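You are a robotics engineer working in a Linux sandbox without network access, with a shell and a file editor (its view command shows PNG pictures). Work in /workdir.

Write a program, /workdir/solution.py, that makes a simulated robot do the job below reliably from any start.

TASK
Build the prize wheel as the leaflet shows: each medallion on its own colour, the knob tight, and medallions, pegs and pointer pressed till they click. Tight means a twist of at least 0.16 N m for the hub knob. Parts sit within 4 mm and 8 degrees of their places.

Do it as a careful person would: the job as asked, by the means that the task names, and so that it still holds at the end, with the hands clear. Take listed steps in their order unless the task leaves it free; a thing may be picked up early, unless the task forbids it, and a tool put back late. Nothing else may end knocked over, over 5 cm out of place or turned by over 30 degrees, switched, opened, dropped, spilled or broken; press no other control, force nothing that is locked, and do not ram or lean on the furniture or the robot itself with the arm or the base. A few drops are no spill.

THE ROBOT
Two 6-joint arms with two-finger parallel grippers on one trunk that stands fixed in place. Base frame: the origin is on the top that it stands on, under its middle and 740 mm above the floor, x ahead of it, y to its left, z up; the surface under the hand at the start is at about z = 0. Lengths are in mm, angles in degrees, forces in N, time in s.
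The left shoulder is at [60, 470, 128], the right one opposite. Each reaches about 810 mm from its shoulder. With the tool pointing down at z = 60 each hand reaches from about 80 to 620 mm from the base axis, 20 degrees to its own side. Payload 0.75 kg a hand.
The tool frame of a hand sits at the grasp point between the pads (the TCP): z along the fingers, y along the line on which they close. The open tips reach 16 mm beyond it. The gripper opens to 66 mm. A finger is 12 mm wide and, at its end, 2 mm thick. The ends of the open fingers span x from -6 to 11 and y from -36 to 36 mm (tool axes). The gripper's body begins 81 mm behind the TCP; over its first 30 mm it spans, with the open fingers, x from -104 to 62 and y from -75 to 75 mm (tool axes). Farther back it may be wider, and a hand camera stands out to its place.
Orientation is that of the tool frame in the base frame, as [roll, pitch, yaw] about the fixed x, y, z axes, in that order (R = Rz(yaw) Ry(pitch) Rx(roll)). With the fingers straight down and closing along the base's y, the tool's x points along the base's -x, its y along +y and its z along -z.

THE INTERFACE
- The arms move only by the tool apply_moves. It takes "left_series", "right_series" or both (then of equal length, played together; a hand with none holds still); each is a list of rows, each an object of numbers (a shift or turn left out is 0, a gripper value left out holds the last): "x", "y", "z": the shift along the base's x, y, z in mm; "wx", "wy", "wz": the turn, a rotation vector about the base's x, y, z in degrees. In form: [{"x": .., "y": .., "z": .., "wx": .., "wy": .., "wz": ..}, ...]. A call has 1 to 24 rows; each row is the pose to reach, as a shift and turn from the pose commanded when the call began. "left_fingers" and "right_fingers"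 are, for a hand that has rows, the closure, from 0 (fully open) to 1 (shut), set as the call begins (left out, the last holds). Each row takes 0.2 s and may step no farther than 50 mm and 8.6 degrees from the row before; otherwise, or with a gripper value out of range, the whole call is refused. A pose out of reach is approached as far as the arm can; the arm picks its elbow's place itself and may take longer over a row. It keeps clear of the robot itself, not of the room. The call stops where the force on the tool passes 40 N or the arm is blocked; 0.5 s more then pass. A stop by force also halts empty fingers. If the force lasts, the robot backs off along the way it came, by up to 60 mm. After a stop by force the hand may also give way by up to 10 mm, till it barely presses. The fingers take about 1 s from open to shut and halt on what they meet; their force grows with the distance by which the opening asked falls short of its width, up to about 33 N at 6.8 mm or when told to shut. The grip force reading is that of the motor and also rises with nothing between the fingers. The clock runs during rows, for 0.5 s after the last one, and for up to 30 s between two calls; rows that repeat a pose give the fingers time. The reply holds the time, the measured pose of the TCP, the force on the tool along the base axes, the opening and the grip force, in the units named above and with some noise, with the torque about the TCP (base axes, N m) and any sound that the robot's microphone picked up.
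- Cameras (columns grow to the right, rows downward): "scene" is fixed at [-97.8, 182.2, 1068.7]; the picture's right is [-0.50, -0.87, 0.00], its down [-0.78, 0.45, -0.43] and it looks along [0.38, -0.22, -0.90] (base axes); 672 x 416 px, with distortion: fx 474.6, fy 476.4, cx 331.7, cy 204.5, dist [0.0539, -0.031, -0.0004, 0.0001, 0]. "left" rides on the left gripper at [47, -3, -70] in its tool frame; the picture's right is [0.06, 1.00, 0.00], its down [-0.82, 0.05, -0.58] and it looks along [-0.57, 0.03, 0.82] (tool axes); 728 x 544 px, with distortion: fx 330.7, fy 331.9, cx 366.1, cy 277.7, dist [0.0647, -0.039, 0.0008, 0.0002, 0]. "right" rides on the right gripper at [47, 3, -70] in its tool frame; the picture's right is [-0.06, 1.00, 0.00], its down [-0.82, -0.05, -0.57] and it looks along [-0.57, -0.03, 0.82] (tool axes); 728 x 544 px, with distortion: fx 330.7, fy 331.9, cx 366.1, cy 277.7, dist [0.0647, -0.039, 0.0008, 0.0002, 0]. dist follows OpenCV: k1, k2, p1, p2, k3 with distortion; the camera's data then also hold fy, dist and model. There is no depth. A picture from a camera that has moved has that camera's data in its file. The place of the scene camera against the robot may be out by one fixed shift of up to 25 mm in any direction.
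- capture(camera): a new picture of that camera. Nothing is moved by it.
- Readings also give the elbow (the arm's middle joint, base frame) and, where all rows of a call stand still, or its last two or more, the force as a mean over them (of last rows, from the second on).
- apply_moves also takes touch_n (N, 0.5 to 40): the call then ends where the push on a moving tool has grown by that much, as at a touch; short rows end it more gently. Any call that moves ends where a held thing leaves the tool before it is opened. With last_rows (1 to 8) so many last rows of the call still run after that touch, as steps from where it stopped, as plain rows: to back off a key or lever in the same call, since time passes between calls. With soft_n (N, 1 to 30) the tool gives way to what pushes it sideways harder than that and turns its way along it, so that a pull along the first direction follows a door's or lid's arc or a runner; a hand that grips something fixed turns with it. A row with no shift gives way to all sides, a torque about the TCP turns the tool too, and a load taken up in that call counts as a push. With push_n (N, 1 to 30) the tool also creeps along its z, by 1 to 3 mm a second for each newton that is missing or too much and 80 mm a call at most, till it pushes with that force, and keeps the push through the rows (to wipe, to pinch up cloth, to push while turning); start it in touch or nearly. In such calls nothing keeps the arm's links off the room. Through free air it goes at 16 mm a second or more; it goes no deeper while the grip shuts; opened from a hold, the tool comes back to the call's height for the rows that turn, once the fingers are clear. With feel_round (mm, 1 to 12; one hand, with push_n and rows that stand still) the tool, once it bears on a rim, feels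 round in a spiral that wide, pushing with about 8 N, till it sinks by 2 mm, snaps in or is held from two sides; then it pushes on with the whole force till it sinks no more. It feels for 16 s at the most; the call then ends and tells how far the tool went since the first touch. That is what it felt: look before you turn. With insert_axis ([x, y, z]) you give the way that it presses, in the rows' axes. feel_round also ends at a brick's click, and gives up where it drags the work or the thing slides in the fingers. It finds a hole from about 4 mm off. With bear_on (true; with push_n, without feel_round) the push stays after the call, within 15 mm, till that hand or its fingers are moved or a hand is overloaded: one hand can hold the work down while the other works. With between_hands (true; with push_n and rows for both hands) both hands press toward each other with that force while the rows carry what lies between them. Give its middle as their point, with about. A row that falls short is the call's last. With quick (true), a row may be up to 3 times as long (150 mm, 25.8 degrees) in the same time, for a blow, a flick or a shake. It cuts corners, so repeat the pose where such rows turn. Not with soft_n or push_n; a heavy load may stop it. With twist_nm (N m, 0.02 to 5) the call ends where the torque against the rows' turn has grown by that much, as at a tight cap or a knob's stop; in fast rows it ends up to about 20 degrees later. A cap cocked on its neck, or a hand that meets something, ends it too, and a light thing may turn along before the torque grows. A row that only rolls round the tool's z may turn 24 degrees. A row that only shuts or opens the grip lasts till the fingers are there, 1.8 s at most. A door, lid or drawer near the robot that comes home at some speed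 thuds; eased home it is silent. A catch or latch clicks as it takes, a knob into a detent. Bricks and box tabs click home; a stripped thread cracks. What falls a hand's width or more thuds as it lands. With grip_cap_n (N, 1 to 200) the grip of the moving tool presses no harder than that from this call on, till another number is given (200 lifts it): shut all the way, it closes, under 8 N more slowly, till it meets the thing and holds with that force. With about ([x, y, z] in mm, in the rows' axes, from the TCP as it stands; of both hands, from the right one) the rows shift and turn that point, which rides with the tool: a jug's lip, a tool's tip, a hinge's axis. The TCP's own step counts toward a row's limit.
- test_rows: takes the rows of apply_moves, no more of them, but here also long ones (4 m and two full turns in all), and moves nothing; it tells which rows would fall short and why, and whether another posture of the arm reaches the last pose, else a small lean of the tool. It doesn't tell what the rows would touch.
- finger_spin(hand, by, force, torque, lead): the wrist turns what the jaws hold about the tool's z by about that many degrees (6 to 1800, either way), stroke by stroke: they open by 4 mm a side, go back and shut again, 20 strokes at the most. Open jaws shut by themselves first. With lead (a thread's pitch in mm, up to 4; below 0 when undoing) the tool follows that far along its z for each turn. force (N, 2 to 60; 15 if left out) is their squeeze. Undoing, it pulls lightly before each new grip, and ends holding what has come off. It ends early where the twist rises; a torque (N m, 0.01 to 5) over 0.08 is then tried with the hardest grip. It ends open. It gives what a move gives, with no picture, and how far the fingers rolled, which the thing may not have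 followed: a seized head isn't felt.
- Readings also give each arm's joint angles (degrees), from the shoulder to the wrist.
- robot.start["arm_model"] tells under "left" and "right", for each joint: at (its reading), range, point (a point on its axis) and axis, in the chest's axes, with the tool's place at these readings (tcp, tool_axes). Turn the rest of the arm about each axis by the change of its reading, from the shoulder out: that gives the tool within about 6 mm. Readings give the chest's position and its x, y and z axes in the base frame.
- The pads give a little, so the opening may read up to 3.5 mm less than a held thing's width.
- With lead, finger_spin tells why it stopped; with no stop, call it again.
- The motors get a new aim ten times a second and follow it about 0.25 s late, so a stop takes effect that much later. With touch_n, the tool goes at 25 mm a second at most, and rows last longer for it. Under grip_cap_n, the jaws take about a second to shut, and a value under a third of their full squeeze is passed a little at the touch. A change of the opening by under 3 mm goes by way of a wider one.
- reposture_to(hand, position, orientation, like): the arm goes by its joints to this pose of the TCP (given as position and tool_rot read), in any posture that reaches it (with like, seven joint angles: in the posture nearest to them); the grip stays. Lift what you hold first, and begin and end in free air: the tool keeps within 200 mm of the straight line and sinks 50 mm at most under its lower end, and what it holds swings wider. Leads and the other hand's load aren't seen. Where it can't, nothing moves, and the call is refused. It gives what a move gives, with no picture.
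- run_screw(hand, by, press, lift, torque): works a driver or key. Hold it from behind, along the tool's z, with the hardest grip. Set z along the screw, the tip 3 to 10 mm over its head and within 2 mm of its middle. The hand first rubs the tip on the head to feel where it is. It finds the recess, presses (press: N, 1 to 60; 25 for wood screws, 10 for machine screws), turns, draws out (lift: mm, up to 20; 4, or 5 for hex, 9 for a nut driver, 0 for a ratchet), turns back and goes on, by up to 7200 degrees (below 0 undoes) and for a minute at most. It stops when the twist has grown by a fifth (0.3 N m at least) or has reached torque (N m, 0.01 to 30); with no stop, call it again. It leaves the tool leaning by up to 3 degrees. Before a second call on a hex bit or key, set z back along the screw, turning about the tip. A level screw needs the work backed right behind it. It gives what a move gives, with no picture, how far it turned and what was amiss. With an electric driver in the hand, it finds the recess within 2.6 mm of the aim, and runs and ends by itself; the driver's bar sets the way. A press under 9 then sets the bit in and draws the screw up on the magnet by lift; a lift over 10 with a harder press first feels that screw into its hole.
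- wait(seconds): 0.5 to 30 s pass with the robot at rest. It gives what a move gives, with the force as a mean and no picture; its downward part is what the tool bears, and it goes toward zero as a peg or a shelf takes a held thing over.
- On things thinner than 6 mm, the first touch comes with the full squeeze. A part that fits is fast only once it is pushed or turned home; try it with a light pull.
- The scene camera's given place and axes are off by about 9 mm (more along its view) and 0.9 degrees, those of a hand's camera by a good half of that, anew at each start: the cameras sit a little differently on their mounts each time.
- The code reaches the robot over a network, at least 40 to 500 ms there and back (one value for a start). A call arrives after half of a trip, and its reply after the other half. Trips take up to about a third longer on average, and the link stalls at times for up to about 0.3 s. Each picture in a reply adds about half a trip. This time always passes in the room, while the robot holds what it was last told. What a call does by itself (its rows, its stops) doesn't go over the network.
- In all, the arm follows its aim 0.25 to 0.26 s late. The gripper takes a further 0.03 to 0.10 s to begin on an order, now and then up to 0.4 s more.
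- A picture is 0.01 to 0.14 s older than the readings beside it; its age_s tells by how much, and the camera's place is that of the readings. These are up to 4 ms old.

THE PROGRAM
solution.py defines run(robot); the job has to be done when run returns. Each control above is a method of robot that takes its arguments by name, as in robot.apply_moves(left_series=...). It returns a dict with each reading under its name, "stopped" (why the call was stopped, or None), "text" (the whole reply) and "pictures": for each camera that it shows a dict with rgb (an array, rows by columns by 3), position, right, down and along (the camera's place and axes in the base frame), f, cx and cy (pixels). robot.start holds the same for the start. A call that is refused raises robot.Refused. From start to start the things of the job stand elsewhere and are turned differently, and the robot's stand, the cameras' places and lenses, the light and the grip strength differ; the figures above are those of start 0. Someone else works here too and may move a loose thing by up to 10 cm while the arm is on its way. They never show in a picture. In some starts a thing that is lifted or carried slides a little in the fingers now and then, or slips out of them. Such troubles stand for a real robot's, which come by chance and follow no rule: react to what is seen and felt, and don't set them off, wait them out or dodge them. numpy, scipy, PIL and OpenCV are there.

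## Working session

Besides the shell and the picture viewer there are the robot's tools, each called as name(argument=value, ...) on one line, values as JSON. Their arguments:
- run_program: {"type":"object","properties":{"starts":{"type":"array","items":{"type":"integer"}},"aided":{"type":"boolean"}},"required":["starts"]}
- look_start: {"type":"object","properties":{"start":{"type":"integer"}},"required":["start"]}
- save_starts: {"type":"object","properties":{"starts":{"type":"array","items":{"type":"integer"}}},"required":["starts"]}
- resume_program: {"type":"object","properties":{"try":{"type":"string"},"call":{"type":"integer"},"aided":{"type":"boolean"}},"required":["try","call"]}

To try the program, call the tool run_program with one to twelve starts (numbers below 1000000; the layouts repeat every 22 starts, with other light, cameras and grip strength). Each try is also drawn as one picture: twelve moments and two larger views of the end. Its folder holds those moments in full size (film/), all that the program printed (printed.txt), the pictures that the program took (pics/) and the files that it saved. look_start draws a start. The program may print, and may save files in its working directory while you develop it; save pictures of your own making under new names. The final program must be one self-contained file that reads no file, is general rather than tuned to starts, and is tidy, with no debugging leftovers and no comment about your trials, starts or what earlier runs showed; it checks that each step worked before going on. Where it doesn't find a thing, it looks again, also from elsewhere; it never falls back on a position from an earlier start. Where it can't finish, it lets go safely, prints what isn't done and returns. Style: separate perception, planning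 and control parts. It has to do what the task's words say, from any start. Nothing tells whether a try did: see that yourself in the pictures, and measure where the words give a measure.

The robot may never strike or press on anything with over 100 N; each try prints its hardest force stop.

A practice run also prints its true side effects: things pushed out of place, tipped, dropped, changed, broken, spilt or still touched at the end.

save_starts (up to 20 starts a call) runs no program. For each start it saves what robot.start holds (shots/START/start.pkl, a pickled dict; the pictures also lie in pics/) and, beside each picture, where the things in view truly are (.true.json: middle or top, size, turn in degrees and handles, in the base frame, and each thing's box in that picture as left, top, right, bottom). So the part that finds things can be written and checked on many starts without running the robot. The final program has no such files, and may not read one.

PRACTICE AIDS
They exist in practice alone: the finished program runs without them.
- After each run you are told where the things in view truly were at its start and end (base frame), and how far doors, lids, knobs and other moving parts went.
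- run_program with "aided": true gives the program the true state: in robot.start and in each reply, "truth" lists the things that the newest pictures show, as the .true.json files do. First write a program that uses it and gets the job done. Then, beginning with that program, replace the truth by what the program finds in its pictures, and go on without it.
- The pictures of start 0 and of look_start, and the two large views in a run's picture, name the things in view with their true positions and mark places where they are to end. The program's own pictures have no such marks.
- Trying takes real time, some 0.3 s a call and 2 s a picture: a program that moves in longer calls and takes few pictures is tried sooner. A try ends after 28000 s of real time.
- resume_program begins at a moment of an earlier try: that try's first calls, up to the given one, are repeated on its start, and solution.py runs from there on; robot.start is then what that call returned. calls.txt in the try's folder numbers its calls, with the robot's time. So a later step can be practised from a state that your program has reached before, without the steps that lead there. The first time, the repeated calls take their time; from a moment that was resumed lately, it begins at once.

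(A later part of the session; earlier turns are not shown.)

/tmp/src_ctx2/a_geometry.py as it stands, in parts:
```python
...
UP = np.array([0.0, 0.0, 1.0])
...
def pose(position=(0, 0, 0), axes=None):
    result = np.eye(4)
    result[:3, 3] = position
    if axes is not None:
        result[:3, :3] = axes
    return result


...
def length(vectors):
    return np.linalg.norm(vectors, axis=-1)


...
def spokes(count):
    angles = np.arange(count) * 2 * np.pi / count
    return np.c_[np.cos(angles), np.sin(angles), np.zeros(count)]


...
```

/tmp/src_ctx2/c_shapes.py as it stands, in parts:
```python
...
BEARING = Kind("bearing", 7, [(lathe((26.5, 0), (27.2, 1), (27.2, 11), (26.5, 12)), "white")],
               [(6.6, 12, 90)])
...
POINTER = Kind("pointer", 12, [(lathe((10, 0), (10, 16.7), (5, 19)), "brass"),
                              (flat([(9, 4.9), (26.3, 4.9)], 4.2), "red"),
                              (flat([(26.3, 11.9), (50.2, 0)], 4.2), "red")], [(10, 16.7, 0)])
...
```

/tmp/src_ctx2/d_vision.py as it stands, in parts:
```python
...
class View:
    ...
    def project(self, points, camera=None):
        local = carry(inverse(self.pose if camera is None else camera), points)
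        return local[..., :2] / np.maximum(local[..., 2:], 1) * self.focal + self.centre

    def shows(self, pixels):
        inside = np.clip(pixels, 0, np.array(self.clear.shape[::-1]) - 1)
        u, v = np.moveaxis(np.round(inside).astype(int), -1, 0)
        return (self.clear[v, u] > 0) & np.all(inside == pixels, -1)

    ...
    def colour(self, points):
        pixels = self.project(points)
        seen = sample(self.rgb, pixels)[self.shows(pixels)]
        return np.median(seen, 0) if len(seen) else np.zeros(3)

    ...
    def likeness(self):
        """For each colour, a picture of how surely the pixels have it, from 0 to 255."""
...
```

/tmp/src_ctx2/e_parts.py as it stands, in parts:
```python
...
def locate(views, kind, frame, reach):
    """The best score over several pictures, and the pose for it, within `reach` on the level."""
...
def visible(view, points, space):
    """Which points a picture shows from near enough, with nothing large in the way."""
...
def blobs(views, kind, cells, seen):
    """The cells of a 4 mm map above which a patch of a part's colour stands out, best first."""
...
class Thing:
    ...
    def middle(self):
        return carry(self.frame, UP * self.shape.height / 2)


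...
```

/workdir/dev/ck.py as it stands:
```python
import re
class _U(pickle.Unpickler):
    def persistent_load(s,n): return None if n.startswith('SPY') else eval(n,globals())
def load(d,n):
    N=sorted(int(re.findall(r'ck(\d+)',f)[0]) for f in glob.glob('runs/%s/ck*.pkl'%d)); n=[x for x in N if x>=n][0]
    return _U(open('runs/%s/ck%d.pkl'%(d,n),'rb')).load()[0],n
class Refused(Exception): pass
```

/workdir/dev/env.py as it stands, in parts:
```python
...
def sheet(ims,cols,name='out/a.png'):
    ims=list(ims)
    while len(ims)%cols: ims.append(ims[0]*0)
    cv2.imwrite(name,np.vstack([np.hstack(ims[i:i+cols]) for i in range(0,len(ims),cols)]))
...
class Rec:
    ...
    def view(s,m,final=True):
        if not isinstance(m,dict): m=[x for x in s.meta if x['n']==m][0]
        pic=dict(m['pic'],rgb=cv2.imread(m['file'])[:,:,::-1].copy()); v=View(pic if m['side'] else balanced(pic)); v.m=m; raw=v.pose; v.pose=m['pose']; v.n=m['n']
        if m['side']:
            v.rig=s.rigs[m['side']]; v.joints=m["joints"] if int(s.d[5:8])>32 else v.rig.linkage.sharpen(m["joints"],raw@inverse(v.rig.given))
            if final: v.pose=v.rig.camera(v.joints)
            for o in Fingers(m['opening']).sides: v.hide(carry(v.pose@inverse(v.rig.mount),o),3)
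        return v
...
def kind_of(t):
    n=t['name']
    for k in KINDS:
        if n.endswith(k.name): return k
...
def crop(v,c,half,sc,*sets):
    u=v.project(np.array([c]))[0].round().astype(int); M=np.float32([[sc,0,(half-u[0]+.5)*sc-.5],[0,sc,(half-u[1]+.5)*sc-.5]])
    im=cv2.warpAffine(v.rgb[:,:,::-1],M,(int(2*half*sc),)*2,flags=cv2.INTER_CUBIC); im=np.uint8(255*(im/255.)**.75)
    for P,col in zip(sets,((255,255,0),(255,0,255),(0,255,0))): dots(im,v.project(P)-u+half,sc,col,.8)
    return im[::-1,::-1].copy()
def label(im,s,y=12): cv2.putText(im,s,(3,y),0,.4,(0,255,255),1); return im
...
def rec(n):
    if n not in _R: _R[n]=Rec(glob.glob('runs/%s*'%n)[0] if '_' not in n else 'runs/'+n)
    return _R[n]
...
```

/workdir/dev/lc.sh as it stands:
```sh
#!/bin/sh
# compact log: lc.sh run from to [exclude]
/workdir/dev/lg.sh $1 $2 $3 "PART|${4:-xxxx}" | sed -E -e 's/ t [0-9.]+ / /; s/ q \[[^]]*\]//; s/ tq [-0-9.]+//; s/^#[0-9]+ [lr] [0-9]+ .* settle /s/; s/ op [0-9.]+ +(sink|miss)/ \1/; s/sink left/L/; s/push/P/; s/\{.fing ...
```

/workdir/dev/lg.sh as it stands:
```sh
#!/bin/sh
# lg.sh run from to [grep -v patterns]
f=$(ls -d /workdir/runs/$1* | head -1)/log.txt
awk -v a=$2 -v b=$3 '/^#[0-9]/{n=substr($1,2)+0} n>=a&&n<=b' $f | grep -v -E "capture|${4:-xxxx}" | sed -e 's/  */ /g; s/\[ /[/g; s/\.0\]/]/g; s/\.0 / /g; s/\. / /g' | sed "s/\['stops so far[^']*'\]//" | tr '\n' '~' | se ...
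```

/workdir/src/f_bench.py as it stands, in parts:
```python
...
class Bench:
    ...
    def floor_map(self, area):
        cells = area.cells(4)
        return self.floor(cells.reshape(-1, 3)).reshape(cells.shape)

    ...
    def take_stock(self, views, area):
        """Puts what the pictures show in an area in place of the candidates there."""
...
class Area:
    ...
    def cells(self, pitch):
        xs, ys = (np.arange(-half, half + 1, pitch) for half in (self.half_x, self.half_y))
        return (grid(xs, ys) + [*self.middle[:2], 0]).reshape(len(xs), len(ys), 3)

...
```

```bash
cd /workdir; cat src/c_shapes.py
```

```text
# =============================================================================================
# Shapes: what the kit's pieces and the robot's fingers look like.
# =============================================================================================

# For each colour its tone (see `tone`) less that of the table's wood, and how far it scatters.
TONES = {"wood": [(0, 0, -.02), (.07, .09, .11)], "grey": [(-.2, .37, -.21), (.07, .07, .1)],
         "brown": [(.11, .15, -.22), (.08, .08, .1)], "brass": [(.08, -.36, -.26), (.16, .22, .22)],
         "red": [(.9, .23, -.25), (.2, .12, .17)], "yellow": [(-.09, -.55, -.02), (.09, .27, .12)],
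         "green": [(-.77, -.11, -.25), (.2, .12, .17)], "blue": [(-.54, .9, -.2), (.15, .15, .17)],
         "white": [(-.18, .31, .12), (.09, .08, .12)], "black": [(-.08, .25, -.52), (.09, .13, .15)]}
SHEEN = [(.14, .01, -.55), (.1, .11, .09)]  # of glossy black that mirrors the table
SECTORS = ["red", "yellow", "green", "blue", "white", "black"]

WIDE_OPEN = 66.0
PAD, TIP = 3.3, 16.0  # tool x of the middle of the fingers, tool z of their ends
GRIP = np.array([PAD, 0, TIP - 5])  # the point of the tool at which parts are pinched
REST = np.array([0.0, -37, 119, 0, 98, 0])  # a folded posture with the hand high

AXLE_AT, POST_AT = pose([-20, 0, 22]), pose([102, 0, 22])  # on the base


def slab(half_x, half_y, corner, *heights):
    """Corner points of a plate with rounded corners."""
    arcs = spokes(32) @ rot([0, 0, 1e-3])
    ring = arcs * corner + np.sign(arcs) * [half_x - corner, half_y - corner, 0]
    return np.vstack([ring * [1, side, 1] + UP * z for z in heights for side in (1, -1)])


def silhouette(corners, eye, toward, count):
    """Points along the outline of a convex solid, with directions along it and out of it."""
    local = (corners - eye) @ rot(swing(UP, toward))
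    flat = (local[:, :2] / local[:, 2:]).astype(np.float32)
    ring = corners[cv2.convexHull(flat, returnPoints=False)[:, 0]]
    sides = np.roll(ring, -1, 0) - ring
    ends = np.cumsum(length(sides))
    places = (np.arange(count) + 0.5) * ends[-1] / count
    index = np.searchsorted(ends, places)
    along = unit(sides)[index]
    points = (ring + sides)[index] + along * (places - ends[index])[:, None]
    out = unit(np.cross(along, points - eye))
    return points, along, out * np.sign(np.sum(out * (points - corners.mean(0)), 1))[:, None]


@dataclass
class Block:
    """An obstacle: a box with rounded corners that stands on its frame."""
    frame: np.ndarray
    half_x: float
    half_y: float
    height: float
    corner: float = 0.0


def drum(at, radius, height):
    return Block(pose(at), radius, radius, height, radius)


@dataclass
class Edges:
    """Points on a shape's edges. Inside lies `paint`: colours, "darker", or None for any change."""
    points: np.ndarray
    along: np.ndarray
    out: np.ndarray
    width: np.ndarray = 3.0
    paint: np.ndarray = None


class Plate:
    """The base or a tray: darker than the table, and uncovered within `bare` of its edge."""

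    def __init__(self, half_x, half_y, corner, floor, rim, colour, fittings=(), bare=60):
        self.size, self.floor = np.array([half_x, half_y, rim]), floor
        self.corners = slab(half_x, half_y, corner, 1, rim)
        square = spokes(32) / np.abs(spokes(32)).max(1, keepdims=True)
        self.patches = [(square * (self.size + margin) + UP * rim * share, name)
                        for margin, share, name in [(-bare, 1, colour), (-bare / 2, 1, colour),
                                                    (-8, 1, colour), (10, .5, "wood"),
                                                    (22, .5, "wood")]]
        self.blocks = [Block(np.eye(4), half_x, half_y, floor, corner), *fittings]
        for side in (1, -1) if rim > floor else ():
            self.blocks += [Block(pose([side * (half_x - 2), 0, 0]), 3, half_y, rim + 1, 3),
                            Block(pose([0, side * (half_y - 2), 0]), half_x, 3, rim + 1, 3)]

    def edges(self, view, frame):
        outline = silhouette(self.corners, carry(inverse(frame), view.eye), UP, 200)
        return Edges(*outline, paint="darker")


class Leaflet:
    """The leaflet on its stand. Its frame lies at the middle of its foot; it leans back along x."""

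    HALF_WIDTH, HEIGHT, LEAN = 210, 300, 30

    def __init__(self):
        self.slope = rot([0, self.LEAN - 90, 0])
        self.corners = grid((0, self.HEIGHT), (-self.HALF_WIDTH, self.HALF_WIDTH)) @ self.slope.T
        middle = pose(axes=self.slope) @ pose([self.HEIGHT / 2, 0, -150])
        self.blocks = [Block(middle, self.HEIGHT / 2, self.HALF_WIDTH, 150)]
        across = np.linspace(-1, 1, 15) * (self.HALF_WIDTH - 9)
        margins = np.vstack([grid([9, 20], across), grid(range(30, 300, 30), across[[0, -1]])])
        around = np.vstack([grid([-10, -25], across), grid([5], across[[0, -1]] * 1.15)])
        self.patches = [(margins @ self.slope.T, "white"), (around, "wood")]

    def edges(self, view, frame):
        outline = silhouette(self.corners, carry(inverse(frame), view.eye), self.slope[:, 2], 200)
        return Edges(*outline, paint=view.colour(carry(frame, self.patches[0][0]))[None])


class Fingers:
    """The outline of both fingers as the hand's camera sees it, in the tool frame."""

    OUTLINE = np.array([[18.4, 150, -34], [18.4, 24.3, -34], [14.7, 15.7, -15], [8.67, 1.53, 16],
                        [8.67, 0, 16], [-1.27, -.05, 16], [-19.96, 5.14, -35.2], [-36.5, 9.8, -80],
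                        [-36.5, 200, -80]])

    def __init__(self, opening):
        self.sides = [(self.OUTLINE + [0, opening / 2, 0]) * [1, side, 1] for side in (1, -1)]

    def edges(self, view, frame):
        rows = []
        for corners, side in zip(self.sides, (1, -1)):
            for first, count, out in ((2, 20, side), (4, 12, -side), (5, 20, -side)):
                run = corners[first + 1] - corners[first]
                rows += [(corners[first] + share * run, unit(run), (0, out, 0))
                         for share in np.linspace(.08, .92, count)]
        return Edges(*np.array(rows).transpose(1, 0, 2))


class Kind:
    """A sort of small part: convex solids, each with its colour, that stand on the origin.

    It is held by its first solid, at the height `pinch`. Creases are circles that show on it:
    radius, height, and slope of the normal there."""

    def __init__(self, name, pinch, solids, creases=()):
        self.name, self.pinch, self.solids, self.creases = name, pinch, solids, creases
        self.corners = np.vstack([corners for corners, _ in solids])
        (self.radius, _, self.height), self.colour = solids[0][0].max(0), solids[0][1]
        self.blocks = []
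        for corners, _ in solids:
            half = np.ptp(corners, axis=0) / 2
            self.blocks.append(Block(pose(corners.min(0) + half * [1, 1, 0]), *half[:2],
                                     2 * half[2], half[:2].min()))

    def outlines(self, eye, spacing):
        """For each solid, the edge points that lie on the outline of the whole."""
        cones = [silhouette(corners, eye, unit(corners.mean(0) - eye),
                            int(2 * length(np.ptp(corners, axis=0)) / spacing) + 6)
                 for corners, _ in self.solids]
        for cone in cones:
            rows = np.array(cone)
            for other in cones:
                if other is not cone:
                    rows = rows[:, np.max((rows[0] - eye) @ other[2].T, 1) > .05]
            yield rows

    def edges(self, view, frame):
        eye = carry(inverse(frame), view.eye)
        rows = list(self.outlines(eye, 1))
        for radius, z, slope in self.creases:
            out = spokes(int(6 * radius))
            points, (aside, upward, _) = out * radius + UP * z, polar(1, slope)
            shown = np.sum(unit(eye - points) * (out * aside + UP * upward), 1) > .25
            rows.append(np.array([points, np.cross(UP, out), out])[:, shown])
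        return Edges(*np.hstack(rows))


class Wheel(Kind):
    """The wheel with its painted face, rings and sockets. Its x axis runs through the red sector.

    `fitted` gives the top and the radius of each part on it, which hides what lies behind."""

    RADIUS, FACE, PAINTED = 92.0, 8.8, 90.0
    RING_AT, RING_INNER, RING_OUTER, RING_TOP = 55.0, 14.0, 16.5, 14.8
    SOCKET_AT, SOCKET_OUTER, SOCKET_TOP = 82.0, 7.0, 17.0
    HUB, HUB_TOP = 17.0, 32.0

    def __init__(self, fitted=()):
        spots = [(28, 0), (33, 14), (33, -14), (48, 24), (48, -24), (62, 23), (62, -23),
                 (73, 17), (73, -17), (81, 12), (81, -12), (83, 20), (83, -20)]
        self.patches = [(np.array([polar(r, 60 * k + a, self.FACE) for r, a in spots]), name)
                        for k, name in enumerate(SECTORS)]
        self.rings = [polar(self.RING_AT, 60 * k, self.RING_TOP) for k in range(6)]
        self.sockets = [polar(self.SOCKET_AT, 60 * k + 30, self.SOCKET_TOP) for k in range(6)]
        self.uprights = [(UP * (self.HUB_TOP - 3), 18)] + [(s - 2 * UP, 8.5) for s in self.sockets]
        self.uprights += fitted
        drums = [(self.HUB, UP * self.HUB_TOP), (self.RADIUS, UP * self.FACE)]
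        drums += [(self.RING_OUTER, top) for top in self.rings]
        drums += [(self.SOCKET_OUTER, top) for top in self.sockets]
        super().__init__("wheel", 17, [(lathe((radius, -top[2]), (radius, 0), at=top), "brass")
                                       for radius, top in drums])

    def outlines(self, eye):
        def circle(centre, radius, count, outward, side, width):
            out = spokes(count)
            points = centre + out * radius
            shown = np.sum((eye - points) * out, 1) * side >= 0
            return np.c_[points, np.cross(UP, out), out * outward, np.full(count, width)][shown]

        yield circle(UP * self.FACE, self.PAINTED, 120, 1, 0, 6)
        yield circle(UP * self.HUB_TOP, self.HUB - .5, 36, -1, -1, 4)
        for k, side in itertools.product(range(6), (1, -1)):
            along, out = polar(1, 30 + 60 * k), polar(side, 120 + 60 * k)
            yield np.array([np.r_[along * r + UP * self.FACE - out / 2, along, out, 4]
                            for r in np.linspace(22, 72, 14)])
        for ring in self.rings:
            yield circle(ring, self.RING_OUTER, 28, -1, -1, 2)
            yield circle(ring, self.RING_INNER, 28, 1, 1, 2)

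    def edges(self, view, frame):
        eye = carry(inverse(frame), view.eye)
        rows = np.vstack(list(self.outlines(eye)))
        for top, radius in self.uprights:
            sight, apart = eye - rows[:, :3], top - rows[:, :3]
            limit = np.clip(apart[:, 2] / sight[:, 2], 0, 1)
            share = np.sum((apart * sight)[:, :2], 1) / np.sum(sight[:, :2] ** 2, 1)
            passing = length((apart - sight * np.clip(share, 0, limit)[:, None])[:, :2])
            rows = rows[(passing > radius) | (limit == 0)]
        inside = rows[:, :3] - rows[:, 6:9] - eye
        beneath = eye + inside * (self.FACE - eye[2]) / inside[:, 2:]
        paints = np.array([view.colour(carry(frame, spots)) for spots, _ in self.patches])
        sector = np.round(heading(beneath.T) / 60).astype(int) % 6
        return Edges(rows[:, :3], rows[:, 3:6], rows[:, 6:9], rows[:, 9], paints[sector])


def flat(outline, height):
    return np.array([(x, y * side, z) for x, y in outline for side in (1, -1) for z in (0, height)])


BEARING = Kind("bearing", 7, [(lathe((26.5, 0), (27.2, 1), (27.2, 11), (26.5, 12)), "white")],
               [(6.6, 12, 90)])
KNOB = Kind("knob", 8, [(lathe((15.3, 0), (16.2, 1), (16.2, 14.5), (12, 17), (5, 18)), "brass")],
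            [(16.2, 14.5, 0), (15.3, 0, -90), (4.3, 0, -90)])
MEDALLIONS = [Kind(name + " medallion", 15, [(lathe((13.05, 6.9), (13.05, 19.9), (12.1, 21)), name),
                                            (lathe((12.7, 0), (13.4, 1.2), (13.4, 6.9)), name)],
                   [(13.05, 6.9, 0), (12.1, 21, 45), (12.7, 0, -90)]) for name in SECTORS]
PEG = Kind("peg", 19, [(lathe((5.95, 8.7), (5.95, 26.7), (4.8, 30)), "brass"),
                      (lathe((1.6, 0), (2.7, 1.2), (2.7, 8.7)), "brass")], [(4.8, 30, 30)])
SPACER = Kind("spacer", 42, [(lathe((8.4, 0), (8.9, 1), (8.9, 57), (8.4, 58)), "black")],
              [(4.4, 58, 90)])
POINTER = Kind("pointer", 12, [(lathe((10, 0), (10, 16.7), (5, 19)), "brass"),
                              (flat([(9, 4.9), (26.3, 4.9)], 4.2), "red"),
                              (flat([(26.3, 11.9), (50.2, 0)], 4.2), "red")], [(10, 16.7, 0)])
KINDS = [BEARING, KNOB, *MEDALLIONS, PEG, SPACER, POINTER]

AXLE = Kind("axle", 0, [(lathe((6, 0), (6, 41), (4, 43)), "grey"),
                        (lathe((4, 43), (4, 51), (3, 52)), "grey")])
POST = Kind("post", 0, [(lathe((4, 0), (4, 67), (2.5, 69)), "grey")], [(3, 69, 90)])
SOCKET = Kind("socket", 0, [(lathe((7, 0), (7, 8)), "brass")], [(7, 8, 45), (3.7, 8, 90)])
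WHEEL, LEAFLET = Wheel(), Leaflet()
BASE = Plate(125, 105, 16, 22, 21.5, "brown",
             [drum(AXLE_AT[:3, 3], 6, 52), drum(POST_AT[:3, 3], 4, 69)])
WHEEL_TRAY = Plate(109, 109, 8.5, 4, 12, "grey", bare=12)
PARTS_TRAY = Plate(144, 114, 8.5, 4, 12, "grey",
                   [drum([x, -82, 0], 8, 12) for x in range(-115, 116, 46)]
                   + [drum([x, y, 0], 3, 9) for x, y in ((-110, 82), (16, 82), (94, 82), (87, 1))])
```

```bash
cd /workdir; grep -n "CHECKPOINT\|capture scene\|spot \|fingers 0" runs/056_start233/log.txt | head -40; dev/lc.sh 056_start233 0 372 | grep " go" | cut -c1-28 | tr '\n' ' ' | cut -c1-3500
```

```text
5:#3 capture scene
6:   spot Plate 0.94 200
8:   spot Plate 0.93 200
10:   spot Wheel 0.91 453
12:   spot Plate 0.86 200
14:   spot Leaflet 0.87 129
21:   fingers 0.82
82:   fingers 0.82
300:#131 capture scene
311:CHECKPOINT 131  real 225 cpu 59
713:#373 capture scene
798:CHECKPOINT 412  real 739 cpu 133
803:#415 capture scene
876:CHECKPOINT 450  real 816 cpu 139
880:#452 capture scene
941:CHECKPOINT 480  real 880 cpu 142
945:#482 capture scene
1044:#531 capture scene
1055:#532 capture scene
1105:#560 capture scene
1189:CHECKPOINT 597 end real 1339 cpu 268
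#1 l 6 go #2 r 6 go #4 l 12 go s[0.7 0.9 0] #7 l 13 go s[-0.6 0.2 -1.5]  #10 l 4 go s[0.6 -0.3 -0.6]  #13 l 4 go s[0.8 -0.4 -0.6]  #16 l 9 go s[-1.3 0 0.3] sig #19 l 6 go s[0.7 1 -1.3] sig #22 l 10 go s[-1.2 -0.9 3.8] #25 l 11 go s[0.7 0.7 -1.9]  #28 l 17 go #29 r 12 go s[-1.6 -1 -0.8] #32 r 6 go s[1.2 1.5 0.5] si #35 r 4 go s[1.1 -1.2 -2.8]  #38 r 9 go s[-1.3 0.3 2.2] s #41 r 4 go s[0.5 0.4 1.1] si #44 r 6 go s[0.9 0.3 -0.9] s #47 r 19 go s[1.7 -0.5 -0.8] #50 r 7 go s[-1.7 2 -0.4] si #53 r 8 go s[0 -1.4 0.5] #56 r 7 go s[-0.7 0 0.4] #59 r 7 go s[-0 -1.9 -0] sig #62 r 7 go s[0.5 0.6 1.1] si #65 r 6 go s[0 -0.2 -0.8] si #68 r 6 go s[0.2 1.3 -0.2] s #71 r 4 go s[0.1 -0.6 -0.5]  #74 r 7 go s[0.1 0.1 1.4] si #77 r 7 go s[0.4 -0.8 0.6] s #80 r 8 go s[-0.3 -1.1 -0.1] #83 r 9 go s[-0.1 1.1 -3.8]  #86 r 3 go s[-1.1 0.4 0.9] #89 r 9 go s[1.4 0.6 1.8] si #92 r 7 go s[1.2 -0.4 -0.8]  #95 r 4 go s[-0 0.3 -0.3] si #98 r 8 go s[-0.8 -0.3 0.4] #102 r 13 go s[-0.3 1.8 -1.6 #105 r 18 go #106 l 12 go s[0.1 -1 1.7] s #109 l 5 go s[1.6 0.2 -1.1]  #112 l 4 go s[-0.8 0.7 -0.2] #115 l 5 go s[0.2 -1.4 -0.5] #118 l 6 go s[-1 0.4 -0.5] #121 l 9 go s[-0.5 0.8 -0.5] #124 l 12 go s[0.3 1.4 1.2]  #127 l 7 go s[-0 -0.5 -2.5]  #130 l 23 go sight Plate dou #132 l 10 go s[0.3 -1.6 1.4] #135 l 7 go s[0.6 0.7 0.2] #138 l 4 go s[-0.9 -0.6 0.2] #141 l 5 go s[0.3 -0.3 0.6] #144 l 3 go s[0.5 -1.6 -4.1] #147 l 8 go s[-1.3 1.9 3.3] #150 l 8 go s[-0.3 0.2 -0.5] #153 l 6 go s[1.2 -0.2 0] #156 l 5 go s[1.3 1.4 -0.5] #159 l 14 go #160 r 4 go s[-0.5 0.5 1] #163 r 11 go s[1.2 -0.7 -0] #166 r 8 go s[-0.1 0.4 0.4] #169 r 7 go s[1.6 -1.2 1.4] #172 r 8 go s[0.2 -0.3 0.9] #175 r 7 go s[-2.1 0.8 -0.5] #178 r 3 go s[0.2 -0.9 1] #181 r 7 go s[-1.1 1.3 -0.1] #184 r 4 go s[0.1 -0.5 1.3] #187 r 6 go s[0.3 0.5 -2.6] #190 r 6 go s[-0.2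 -0.5 0.9] #193 r 10 go s[-0.3 -1.6 -2. #196 r 3 go s[2 1 -0.6] #199 r 5 go s[-0.3 0.7 1.1] #202 r 10 go s[-0.6 -0.2 -1. #206 r 2 go s[-0.8 1.8 0.5] #209 r 14 go s[0.4 0 -0.2] #212 r 6 go s[1 -0.2 0.5] #215 r 5 go s[-0.5 -0.6 0.2] #218 r 5 go s[1.1 -0.5 0.3] #221 r 4 go s[0.5 -0.1 -0.7] #224 r 7 go s[-1.7 0.5 -0.4] #227 r 5 go s[-0.2 -1.6 1.5] #230 r 3 go s[0.7 -0.1 -0.3] #233 r 4 go s[0.4 1.3 1.8] #236 r 6 go s[-0.1 -1.4 0.8] #239 r 4 go s[0.9 0.4 -1.5] #242 r 7 go s[0.4 1 -0.7] #245 r 8 go s[-1.1 -1.7 0.5] #248 r 6 go s[-1.1 0.7 -0.8] #251 r 12 go s[0.3 0.5 -0.4] #254 r 18 go s[0.4 1.3 -0.1] #257 r 9 go s[-0.5 -0 -0.4] #261 r 17 go s[1.8 -0.2 1] #264 r 14 go s[-0.5 -1 -2.1] #267 r 15 go s[-0.9 1 -0.1] #270 r 6 go s[-1.3 1.1 0.8] #273 r 5 go s[2 -1.7 -0] #276 r 5 go s[-0.7 -0.4 0.2] #279 r 7 go s[-0.3 0.4 -0.5] #282 r 6 go s[1.1 0 -0.8] #287 r 3 go s[0.1 0.2 1.5] #290 r 4 go s[0.2 1.2 -0.7] #293 r 10 go s[-0.3 -0.9 0.1 #296 r 5 go s[0 -0.5 0] #299 r 5 go s[0.3 0.7 1.7] #302 r 4 go s[-0 -0.6 -0.7] #305 r 8 go s[-0 -0.8 1.6] #308 r 4 go s[-2.3 0.8 -1.5] #311 r 5 go s[0.4 0.3 -0.7] #314 r 4 go s[0.7 -0.3 0.4] #317 r 8 go s[1.2 0.9 1.8] #320 r 12 go s[-0.1 -1.4 -1. #323 r 9 go s[-1.2 1.5 1.3] #326 r 17 go s[0.9 1.1 2] #329 r 19 go s[-0.1 -1.8 -1. #332 r 4 go s[-0.3 0.6 -1.1] #335 r 18 go s[0.5 0.2 2.9] #338 r 22 go s[-1.9 0.3 -1.8 #341 r 13 go #342 l 15 go s[-0.6 -0.3 -0] #345 l 4 go s[-1.9 -0.4 0.9] #348 l 4 go s[1.5 0.6 1.6] #351 l 4 go s[1.2 0.7 -0.6] #354 l 5 go s[-1.8 -0.6 0] #357 l 4 go s[-0.3 -0.9 -0] #360 l 9 go s[-0.2 -1 -1] #363 l 5 go s[-1.2 0.2 3.8] #366 l 4 go s[2.9 0.7 1.3] #369 l 4 go s[-0.9 1.7 -1.9] #372 l 13 go 
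```

```bash
cd /workdir; cat src/e_parts.py; cat > /tmp/t3.py <<'E'
exec(open('dev/env.py').read()); exec(open('dev/ck.py').read())
d='056_start233'; job,n=load(d,131); R=rec(d)
for p in job.bench.candidates: print(p.shape.name,round(p.score,2),p.middle.round(),end='; ')
c=np.array([34,-231,6.]); ims=[]
for m in R.meta:
    if m['side'] and m['n']<131:
        v=R.view(m)
        if v.shows(v.project(c[None]))[0] and length(v.eye-c)<450:
            f=pose(c-6*UP); ims.append(label(crop(v,c,70,1.7),'%d d%.0f %.2f'%(m['n'],length(v.eye-c),locate([v],BEARING,f,4)[0])))
sheet(ims,5)
E
python3 /tmp/t3.py; dev/lc.sh 056_start233 371 385 | cut -c1-200
```

```text
# =============================================================================================
# Perception, third part: finding the small parts.
# =============================================================================================

SURE = .7  # the score above which a part needs no second look


def resting(kind, middle, yaw, tilt):
    """The pose of a part that stands (tilt 0), lies (90) or is upside down (180) on a spot."""
    frame = level(middle, yaw) @ pose(axes=rot([tilt, 0, 0])) @ pose(-UP * kind.height / 2)
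    return shifted(frame, UP * (middle[2] - carry(frame, kind.corners)[:, 2].min()))


def match(view, kind, frame, shifts):
    """How well a picture shows a part at a pose after each shift, from 0 to 1.

    The part's colour has to fill its outline, and to end there in an edge on every side."""
    eye, middle = carry(inverse(frame), view.eye), carry(frame, UP * kind.height / 2)
    moves = (view.project(middle + shifts) - view.project(middle))[:, None]
    scores, sides = [], []
    for rows, (corners, colour) in zip(kind.outlines(eye, 2.5), kind.solids):
        if rows.shape[1]:
            pixels, normals, _ = view.across(carry(frame, rows[0]), *(rows[1:] @ frame[:3, :3].T))
            normals *= max(view.focal[0] / length(eye) / 1.4, 1)
            core = (pixels + view.project(carry(frame, corners.mean(0)))) / 2
            inner, outer = (tone(sample(view.rgb, pixels + d * normals + moves)) for d in (-2, 1))
            inside, outside = (sample(view.likeness[colour], places + moves) / np.float32(255)
                               for places in (core, pixels + 3 * normals))
            scores.append([np.minimum(length(inner - outer) / .18, 1) * (1 - .6 * outside), inside])
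            sides.append(np.maximum(unit(normals) @ spokes(8)[:, :2].T, 0) ** 4 + 1e-3)
    (edge, inside), sides = np.dstack(scores), np.vstack(sides)
    return np.prod(edge @ sides / sides.sum(0), 1) ** (1 / 8) * np.minimum(.25 + inside.mean(1), 1)


def locate(views, kind, frame, reach):
    """The best score over several pictures, and the pose for it, within `reach` on the level."""
    steps = np.arange(-reach, reach + .1, 1.25)
    shifts, scores = grid(steps, steps), []
    for view in views:
        score = match(view, kind, frame, shifts).reshape(len(steps), -1)
        scores.append((.2 * score + .8 * maximum_filter(score, 3)).ravel())
    scores = np.sum(scores, 0) / (len(views) + .2)
    return scores.max(), shifted(frame, shifts[scores.argmax()])


def visible(view, points, space):
    """Which points a picture shows from near enough, with nothing large in the way."""
    sights = view.eye - points
    seen = view.shows(view.project(points)) & (length(sights) < 400) & (unit(sights)[:, 2] > .45)
    for way in (6, 16, 32, 60, 100):
        seen[seen] = space.distance((points + unit(sights) * way)[seen]) > 0
    return seen


def identify(views, kind, spot):
    """The best score and pose for a part near a spot on the floor, however it rests there."""
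    found = []
    for tilt in (0, 90, 180):
        reach = 15 if kind is KNOB else 12.5 if tilt == 90 else 7.5
        found += [locate(views, kind, resting(kind, spot, yaw, tilt), reach)
                  for yaw in range(0, 360, 15 if tilt == 90 or kind is POINTER else 360)]
        best = max(found, key=lambda option: option[0] * (1 + .04 * option[1][2, 2]))
        if not .15 < best[0] < .75 or kind in (POINTER, BEARING):
            break
    return best


def peaks(cells, strength, least, apart):
    chosen = (strength == maximum_filter(strength, apart)) & (strength > least)
    return cells[chosen][np.argsort(-strength[chosen])]


def blobs(views, kind, cells, seen):
    """The cells of a 4 mm map above which a patch of a part's colour stands out, best first."""
    points, strength = cells.reshape(-1, 3), 0
    for rise in (min(kind.radius, .6 * kind.height), .7 * kind.height):
        total = np.zeros(len(points))
        for view, shown in zip(views, seen):
            pixels = view.project(points[shown] + UP * rise)
            total[shown] += sample(view.likeness[kind.colour], pixels)
        layer = (total / (np.sum(seen, 0) + .3) / 255).reshape(cells.shape[:2])
        for size in (.8, 1.6, 3.2):
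            strength = np.maximum(strength, gaussian_filter(layer, size) - gaussian_filter(layer, 4 * size))
    return peaks(cells, strength, .2, 5)


def changes(before, after, cells):
    """The cells of a 4 mm map at which two pictures of the scene camera differ, best first."""
    old, new = (tone(cv2.GaussianBlur(view.rgb, (0, 0), .8)) for view in (before, after))
    change = (new - old) * (before.clear & after.clear)[..., None]
    layer = sample(length(change - cv2.GaussianBlur(change, (0, 0), 12)), after.project(cells + 8 * UP))
    return peaks(cells, gaussian_filter(layer, 1.8) - gaussian_filter(layer, 6), .06, 11)


def right_way_up(view, kind, frame):
    """Tells the ends of a stubby part apart: a medallion has a painted cap on a brass foot, and
    the knob is bored from below. Positive if a picture agrees with the pose, negative if not."""
    def painted(points):
        pixels = view.project(carry(frame, points))
        paint, brass = (sample(view.likeness[colour], pixels).mean() for colour in (kind.colour, "brass"))
        return (paint - brass) / 255

    eye, out, total = carry(inverse(frame), view.eye), spokes(24), 0
    for z, side in ((0, -1), (kind.height, 1)):
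        facing = unit(eye - UP * z)[2] * side > .25
        if kind is KNOB and facing:
            bore = Edges(out * 4.3 + UP * z, np.cross(UP, out), out)
            total -= side * evidence(view, frame, bore, 2)[2].max(1).mean()
        if kind in MEDALLIONS:
            flank = out[out[:, :2] @ unit(eye[:2]) > .6] * kind.radius + UP * (z - 3.5 * side)
            total += side * (painted(flank) + 2 * facing * painted(out * 7 + UP * z)) / 3
    return total


def scrutinise(views, kind, spots):
    """Ways in which a part may rest, however tilted, about spots that several pictures show from
    near. For each, its merit (chiefly the share of its edges that are seen) and its pose."""
    tilts = range(-135 if kind is POINTER else 0, 91 if kind in (BEARING, SPACER) else 181, 45)
    centred = pose([-.4 * kind.corners[:, 0].max() * (kind is POINTER), 0, 0])
    guesses = [locate(views, kind, resting(kind, spot, yaw, tilt) @ centred, 20)
               for spot in spots for tilt in tilts
               for yaw in range(0, 360, 30 if tilt % 180 or kind is POINTER else 360)]
    for _, frame in sorted(guesses, key=lambda guess: -guess[0])[:38 * len(spots)]:
        middle = pose(carry(frame, UP * kind.height / 2))
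        for doubt in np.outer([1, .5], [2.5, 2.5, 3, 15, 15, 15]):
            estimate, shares = Estimate(frame, np.eye(6) / 100).loosened(middle, doubt), []
            for view in views:
                estimate = estimate.loosened(frame, 1, 1, 1, .3, .3, .3).refined(view, kind, 1)
                frame = estimate.frame
                shares.append((estimate.share, right_way_up(view, kind, frame)))
        share, upright = np.mean(shares, 0)
        yield share + .3 * upright + .03 * frame[2, 2] * (kind is PEG), frame


def settled(kind, frame, floor):
    """A measured pose, made level and set on the floor if it is nearly so."""
    axis = frame[:3, 2]
    square = unit(axis * (UP if abs(axis[2]) > .7 else 1 - UP))
    if axis @ square > .99:
        frame = turned(frame, swing(axis, square), carry(frame, UP * kind.height / 2))
    air = carry(frame, kind.corners)[:, 2].min() - floor
    return shifted(frame, -UP * air) if abs(air) < 5 else frame


@dataclass(eq=False)
class Thing:
    """Something on the table, with the score of its detection."""
    shape: object
    frame: np.ndarray
    score: float = 1.0

    @property
    def middle(self):
        return carry(self.frame, UP * self.shape.height / 2)


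def detect(views, kinds, cells, space):
    """Whatever looks like one of the parts on a map of the floor."""
    seen = [visible(view, cells.reshape(-1, 3) + 9 * UP, space) for view in views]
    for kind in kinds:
        for spot in blobs(views, kind, cells, seen)[:30 if kind is PEG else 14]:
            around = spot + lathe((kind.radius, 6), (kind.radius, kind.height))[::4]
            shown = {view: visible(view, around, space).mean() for view in views}
            useful = sorted((view for view in views if shown[view] > .7),
                            key=lambda view: length(view.eye - spot) / shown[view] ** 2)[:5]
            if useful:
                score, frame = identify(useful, kind, spot)
                least = .33 if spot[2] < 10 else .5  # the wheel's own fittings resemble parts
                if score > least and space.distance(carry(frame, kind.corners) + 4 * UP).min() > -6:
                    toppled = frame[2, 2] < .9 and kind is not PEG  # which only a close look makes sure
                    yield Thing(kind, frame, score * (SURE if toppled else 1))


def distinct(things, taken):
    """The things, best first, without those that overlap a better one or a place that is taken."""
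    def apart(one, other):
        axes = [carry(thing.frame, np.outer([.15, .5, .85], UP * thing.shape.height)) for thing in (one, other)]
        return length((axes[0] - axes[1][:, None])[..., :2]).min() / (one.shape.radius + other.shape.radius)

    kept = []
    for thing in sorted(things, key=lambda thing: -thing.score):
        if (all(apart(thing, other) > .9 for other in kept) and
                all(length(thing.middle - other.middle) > 18 for other in taken)):
            kept.append(thing)
    return kept
wheel 1.0 [256. 392.  20.]; green medallion 0.96 [ 424. -387.   10.]; yellow medallion 0.96 [ 358. -126.   14.]; blue medallion 0.95 [413.   1.  10.]; red medallion 0.95 [ 240. -430.   10.]; black medallion 0.94 [402.  69.  10.]; pointer 0.93 [ 425. -185.   10.]; peg 0.92 [ 424. -430.   15.]; peg 0.9 [ 425. -287.   15.]; peg 0.9 [ 129. -182.   15.]; peg 0.9 [ 92. -61.  15.]; spacer 0.84 [400. 153.  29.]; white medallion 0.81 [ 207. -323.   14.]; peg 0.81 [ 294. -219.   19.]; peg 0.8 [182. -78.  19.]; knob 0.79 [ 304. -306.   13.]; LEG #371 bearing [34.6 -231.4 6] up 1 cost 0.7 ('right', 30, 0) op 66 66 seat [261 112.9 22] turn 0
#372 l 13 go
#374 r 24 F0.0} [162.8 -268.3 122] f [2 0.8 4.2] op 66 
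#375 r 10 go s[0.6 -1.4 -1.8]
 EXAM 0.71 0.74 [0.2 0.2 -0.6 -0 0 0.6] ERR [3.8 1.9 -0.6] tilt 0/0
#378 r 5 go s[0.6 1.3 -0.1] s[0.9 0.8 0.4] s[-0.9 -0.5 0.7]
 CLOSER 0.73 [-0.1 -0.3 -0 0 -0.1 -0.1] ERR [3.7 1.6 -0.6] tilt 0/0 L 4.7 P -3.5
#383 r 4 [33.6 -237 21.6] f [-1.6 -4.5 2.4] L 0.7 P 1.2
#384 r 1 F1.0} [33.7 -237 21.6] f [0 -4 1.6] op 52.8 
#385 r 2 [33.6 -236.9 21.6] f [-0.2 -4 1.2] op 52.8 
```

View /workdir/out/a.png

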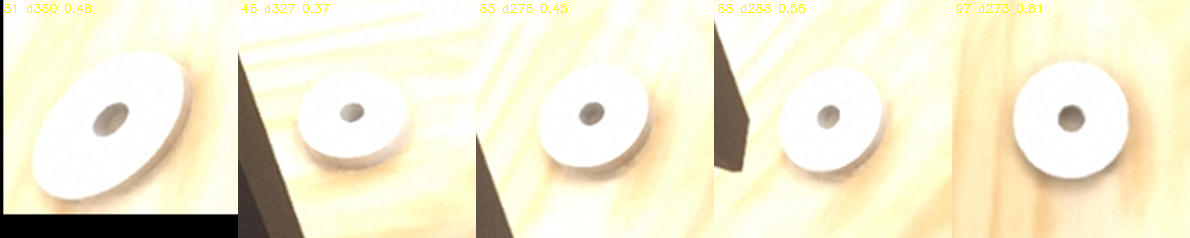

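```bash
cd /workdir; cat > /tmp/t4.py <<'E'
exec(open('dev/env.py').read()); exec(open('dev/ck.py').read())
d='056_start233'; job,n=load(d,131); R=rec(d); b=job.bench
c=np.array([34,-231,6.]); ims=[]
space=b.space([p for p in b.candidates if p is not b.wheel]); cells=b.floor_map(b.scatter)
_p=peaks
def peaks(cells,strength,least,apart):
    global S; S=strength; return _p(cells,strength,.03,apart)
for lo,hi in ((0,131),(131,206),(206,286),(286,372)):
    views=[R.view(m) for m in R.meta if m['side'] and lo<m['n']<hi]
    seen=[visible(v,cells.reshape(-1,3)+9*UP,space) for v in views]
    B=blobs(views,BEARING,cells,seen)
    st=lambda p:S.ravel()[np.argmin(length(cells.reshape(-1,3)-p))]
    print(len(views),[(i,p.round(),round(float(st(p)),2)) for i,p in enumerate(B) if length((p-c)[:2])<30],[round(float(st(p)),2) for p in B[:14]])
    ims.append(cv2.resize(np.uint8(np.clip(S*500,0,255))[::-1,::-1,None].repeat(3,2),(392,292)))
for n in (46,85,88,97):
    v=R.view(n); ims.append(cv2.resize(v.rgb[::-1,::-1,::-1],(392,292))); print(n,v.wood,v.colour(c+spokes(12)*18+6*UP),v.colour(c+spokes(12)*45))
for n in (46,85,88,97):
    v=R.view(n); ims.append(cv2.resize(v.likeness['white'][::-1,::-1,None].repeat(3,2),(392,292)))
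sheet(ims,4)
E
python3 /tmp/t4.py
```

```text
41 [(13, array([  44., -242.,    0.]), 0.33), (14, array([  36., -226.,    0.]), 0.33)] [0.6, 0.58, 0.54, 0.51, 0.49, 0.49, 0.48, 0.47, 0.45, 0.45, 0.43, 0.42, 0.36, 0.33]
24 [(7, array([  28., -246.,    0.]), 0.4), (8, array([  36., -230.,    0.]), 0.39)] [0.56, 0.51, 0.51, 0.47, 0.46, 0.44, 0.43, 0.4, 0.39, 0.37, 0.35, 0.33, 0.29, 0.28]
26 [(9, array([  20., -238.,    0.]), 0.35), (13, array([  40., -226.,    0.]), 0.33)] [0.56, 0.56, 0.49, 0.46, 0.43, 0.4, 0.38, 0.37, 0.36, 0.35, 0.34, 0.34, 0.34, 0.33]
28 [(11, array([  36., -234.,    0.]), 0.42), (12, array([  20., -238.,    0.]), 0.42)] [0.57, 0.53, 0.52, 0.52, 0.5, 0.48, 0.45, 0.45, 0.45, 0.45, 0.43, 0.42, 0.42, 0.34]
46 [ 0.16 -0.3   2.4 ] [254.5 254.  255. ] [254.5 254.5 212.5]
85 [ 0.14 -0.3   2.41] [254.  254.5 254. ] [254.5 255.  216.5]
88 [ 0.1  -0.3   2.44] [254.5 254.5 254. ] [254. 254. 216.]
97 [ 0.07 -0.28  2.45] [255. 255. 255.] [255.  242.  183.5]
```

View /workdir/out/a.png

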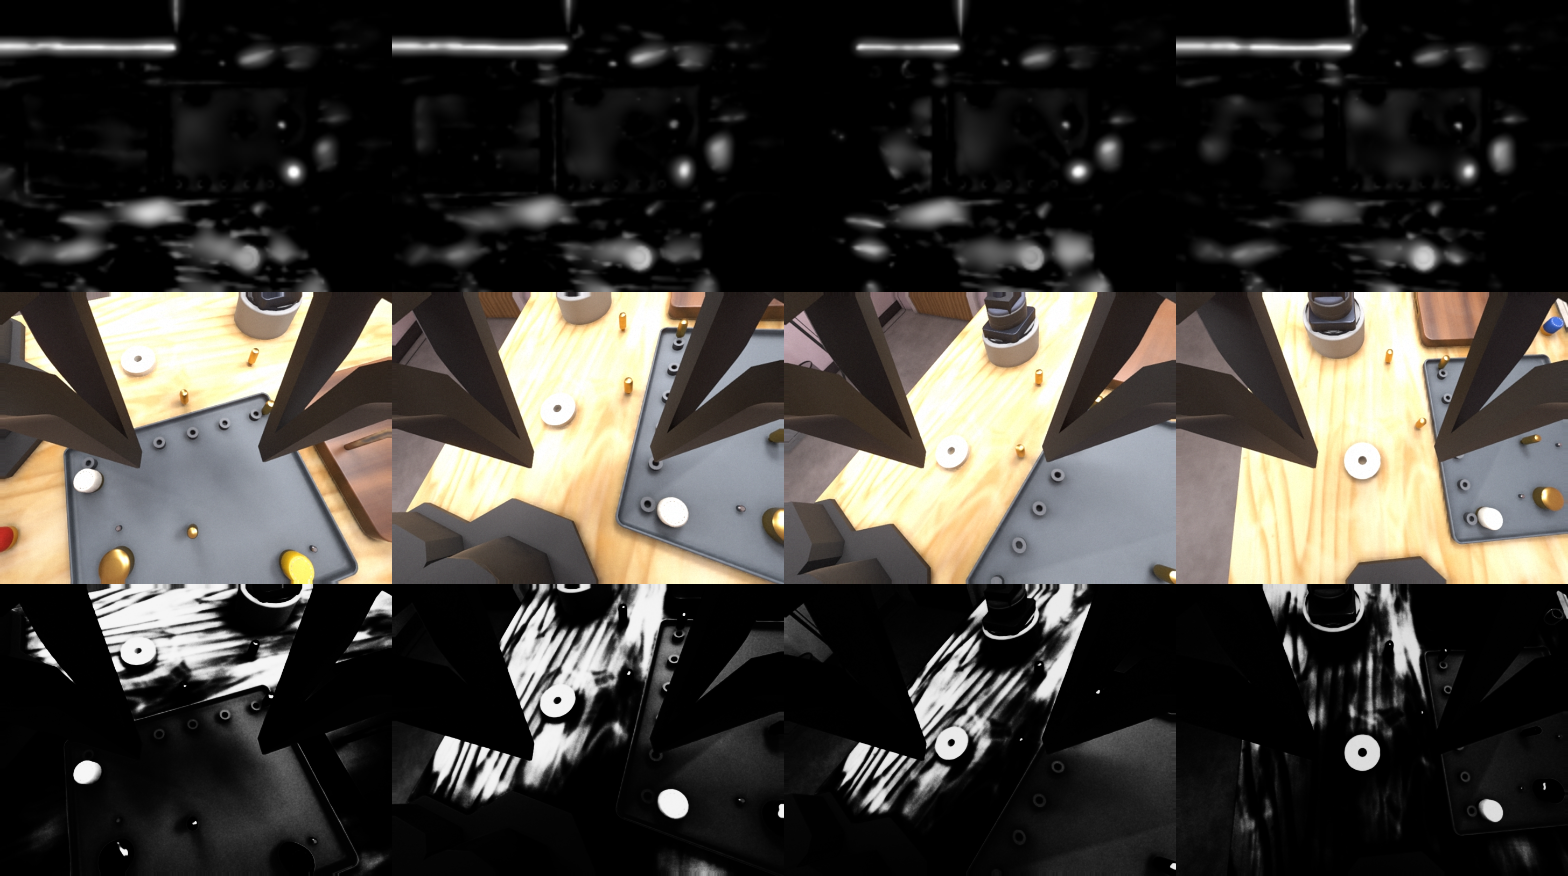

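```bash
cd /workdir; cat > dev/surv2.py <<'E'
exec(open('dev/env.py').read()); exec(open('dev/ck.py').read())
from multiprocessing import Pool
def one(d):
    job,n=load(d,1); R=rec(d); b=job.bench
    sc=[m['n'] for m in R.meta if not m['side'] and m['n']<=n]; lo,hi=sc[-2:]
    views=[R.view(m) for m in R.meta if m['side'] and lo<m['n']<hi]
    T=[]
    for m in R.meta:
        if lo<=m['n']<=hi:
            for t in m['truth'] or []:
                if kind_of(t) and not any(t['name']==u['name'] and length(np.subtract(t['centre'],u['centre']))<4 for u in T): T.append(t)
    b.candidates=[b.wheel]; t0=time.process_time(); b.take_stock(views,b.scatter); out=[]; used=set()
    for t in T:
        ps=[p for p in b.candidates if p.shape is kind_of(t) and length((p.middle-t['centre'])[:2])<(35 if p.shape is POINTER else 18)]
        used|=set(ps); s=max([p.score for p in ps],default=0)
        if kind_of(t).colour=='white' or s<.7: out.append('%s %.2f'%(t['name'].split()[0],s))
    return '%s %.0fs %s | FP %s'%(d,time.process_time()-t0,', '.join(out),['%s %.2f'%(p.shape.name[:6],p.score) for p in b.candidates if p not in used and p is not b.wheel])
D=[x[5:] for x in sorted(glob.glob('runs/05[3456]_*'))]
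with Pool(2) as p:
    for r in p.imap(one,D): print(r,flush=True)
E
timeout 570 python3 dev/surv2.py > /tmp/s_old.txt 2>&1; tail -3 /tmp/s_old.txt
```

```text
055_start237 27s nylon 0.81, white 0.81 | FP ['pointe 0.95', 'peg 0.83', 'red me 0.34']
056_start131 36s nylon 0.87, white 0.87 | FP ['pointe 0.81', 'black  0.29', 'black  0.25']
056_start233 35s nylon 0.00, white 0.81 | FP ['pointe 0.94', 'peg 0.90']
```

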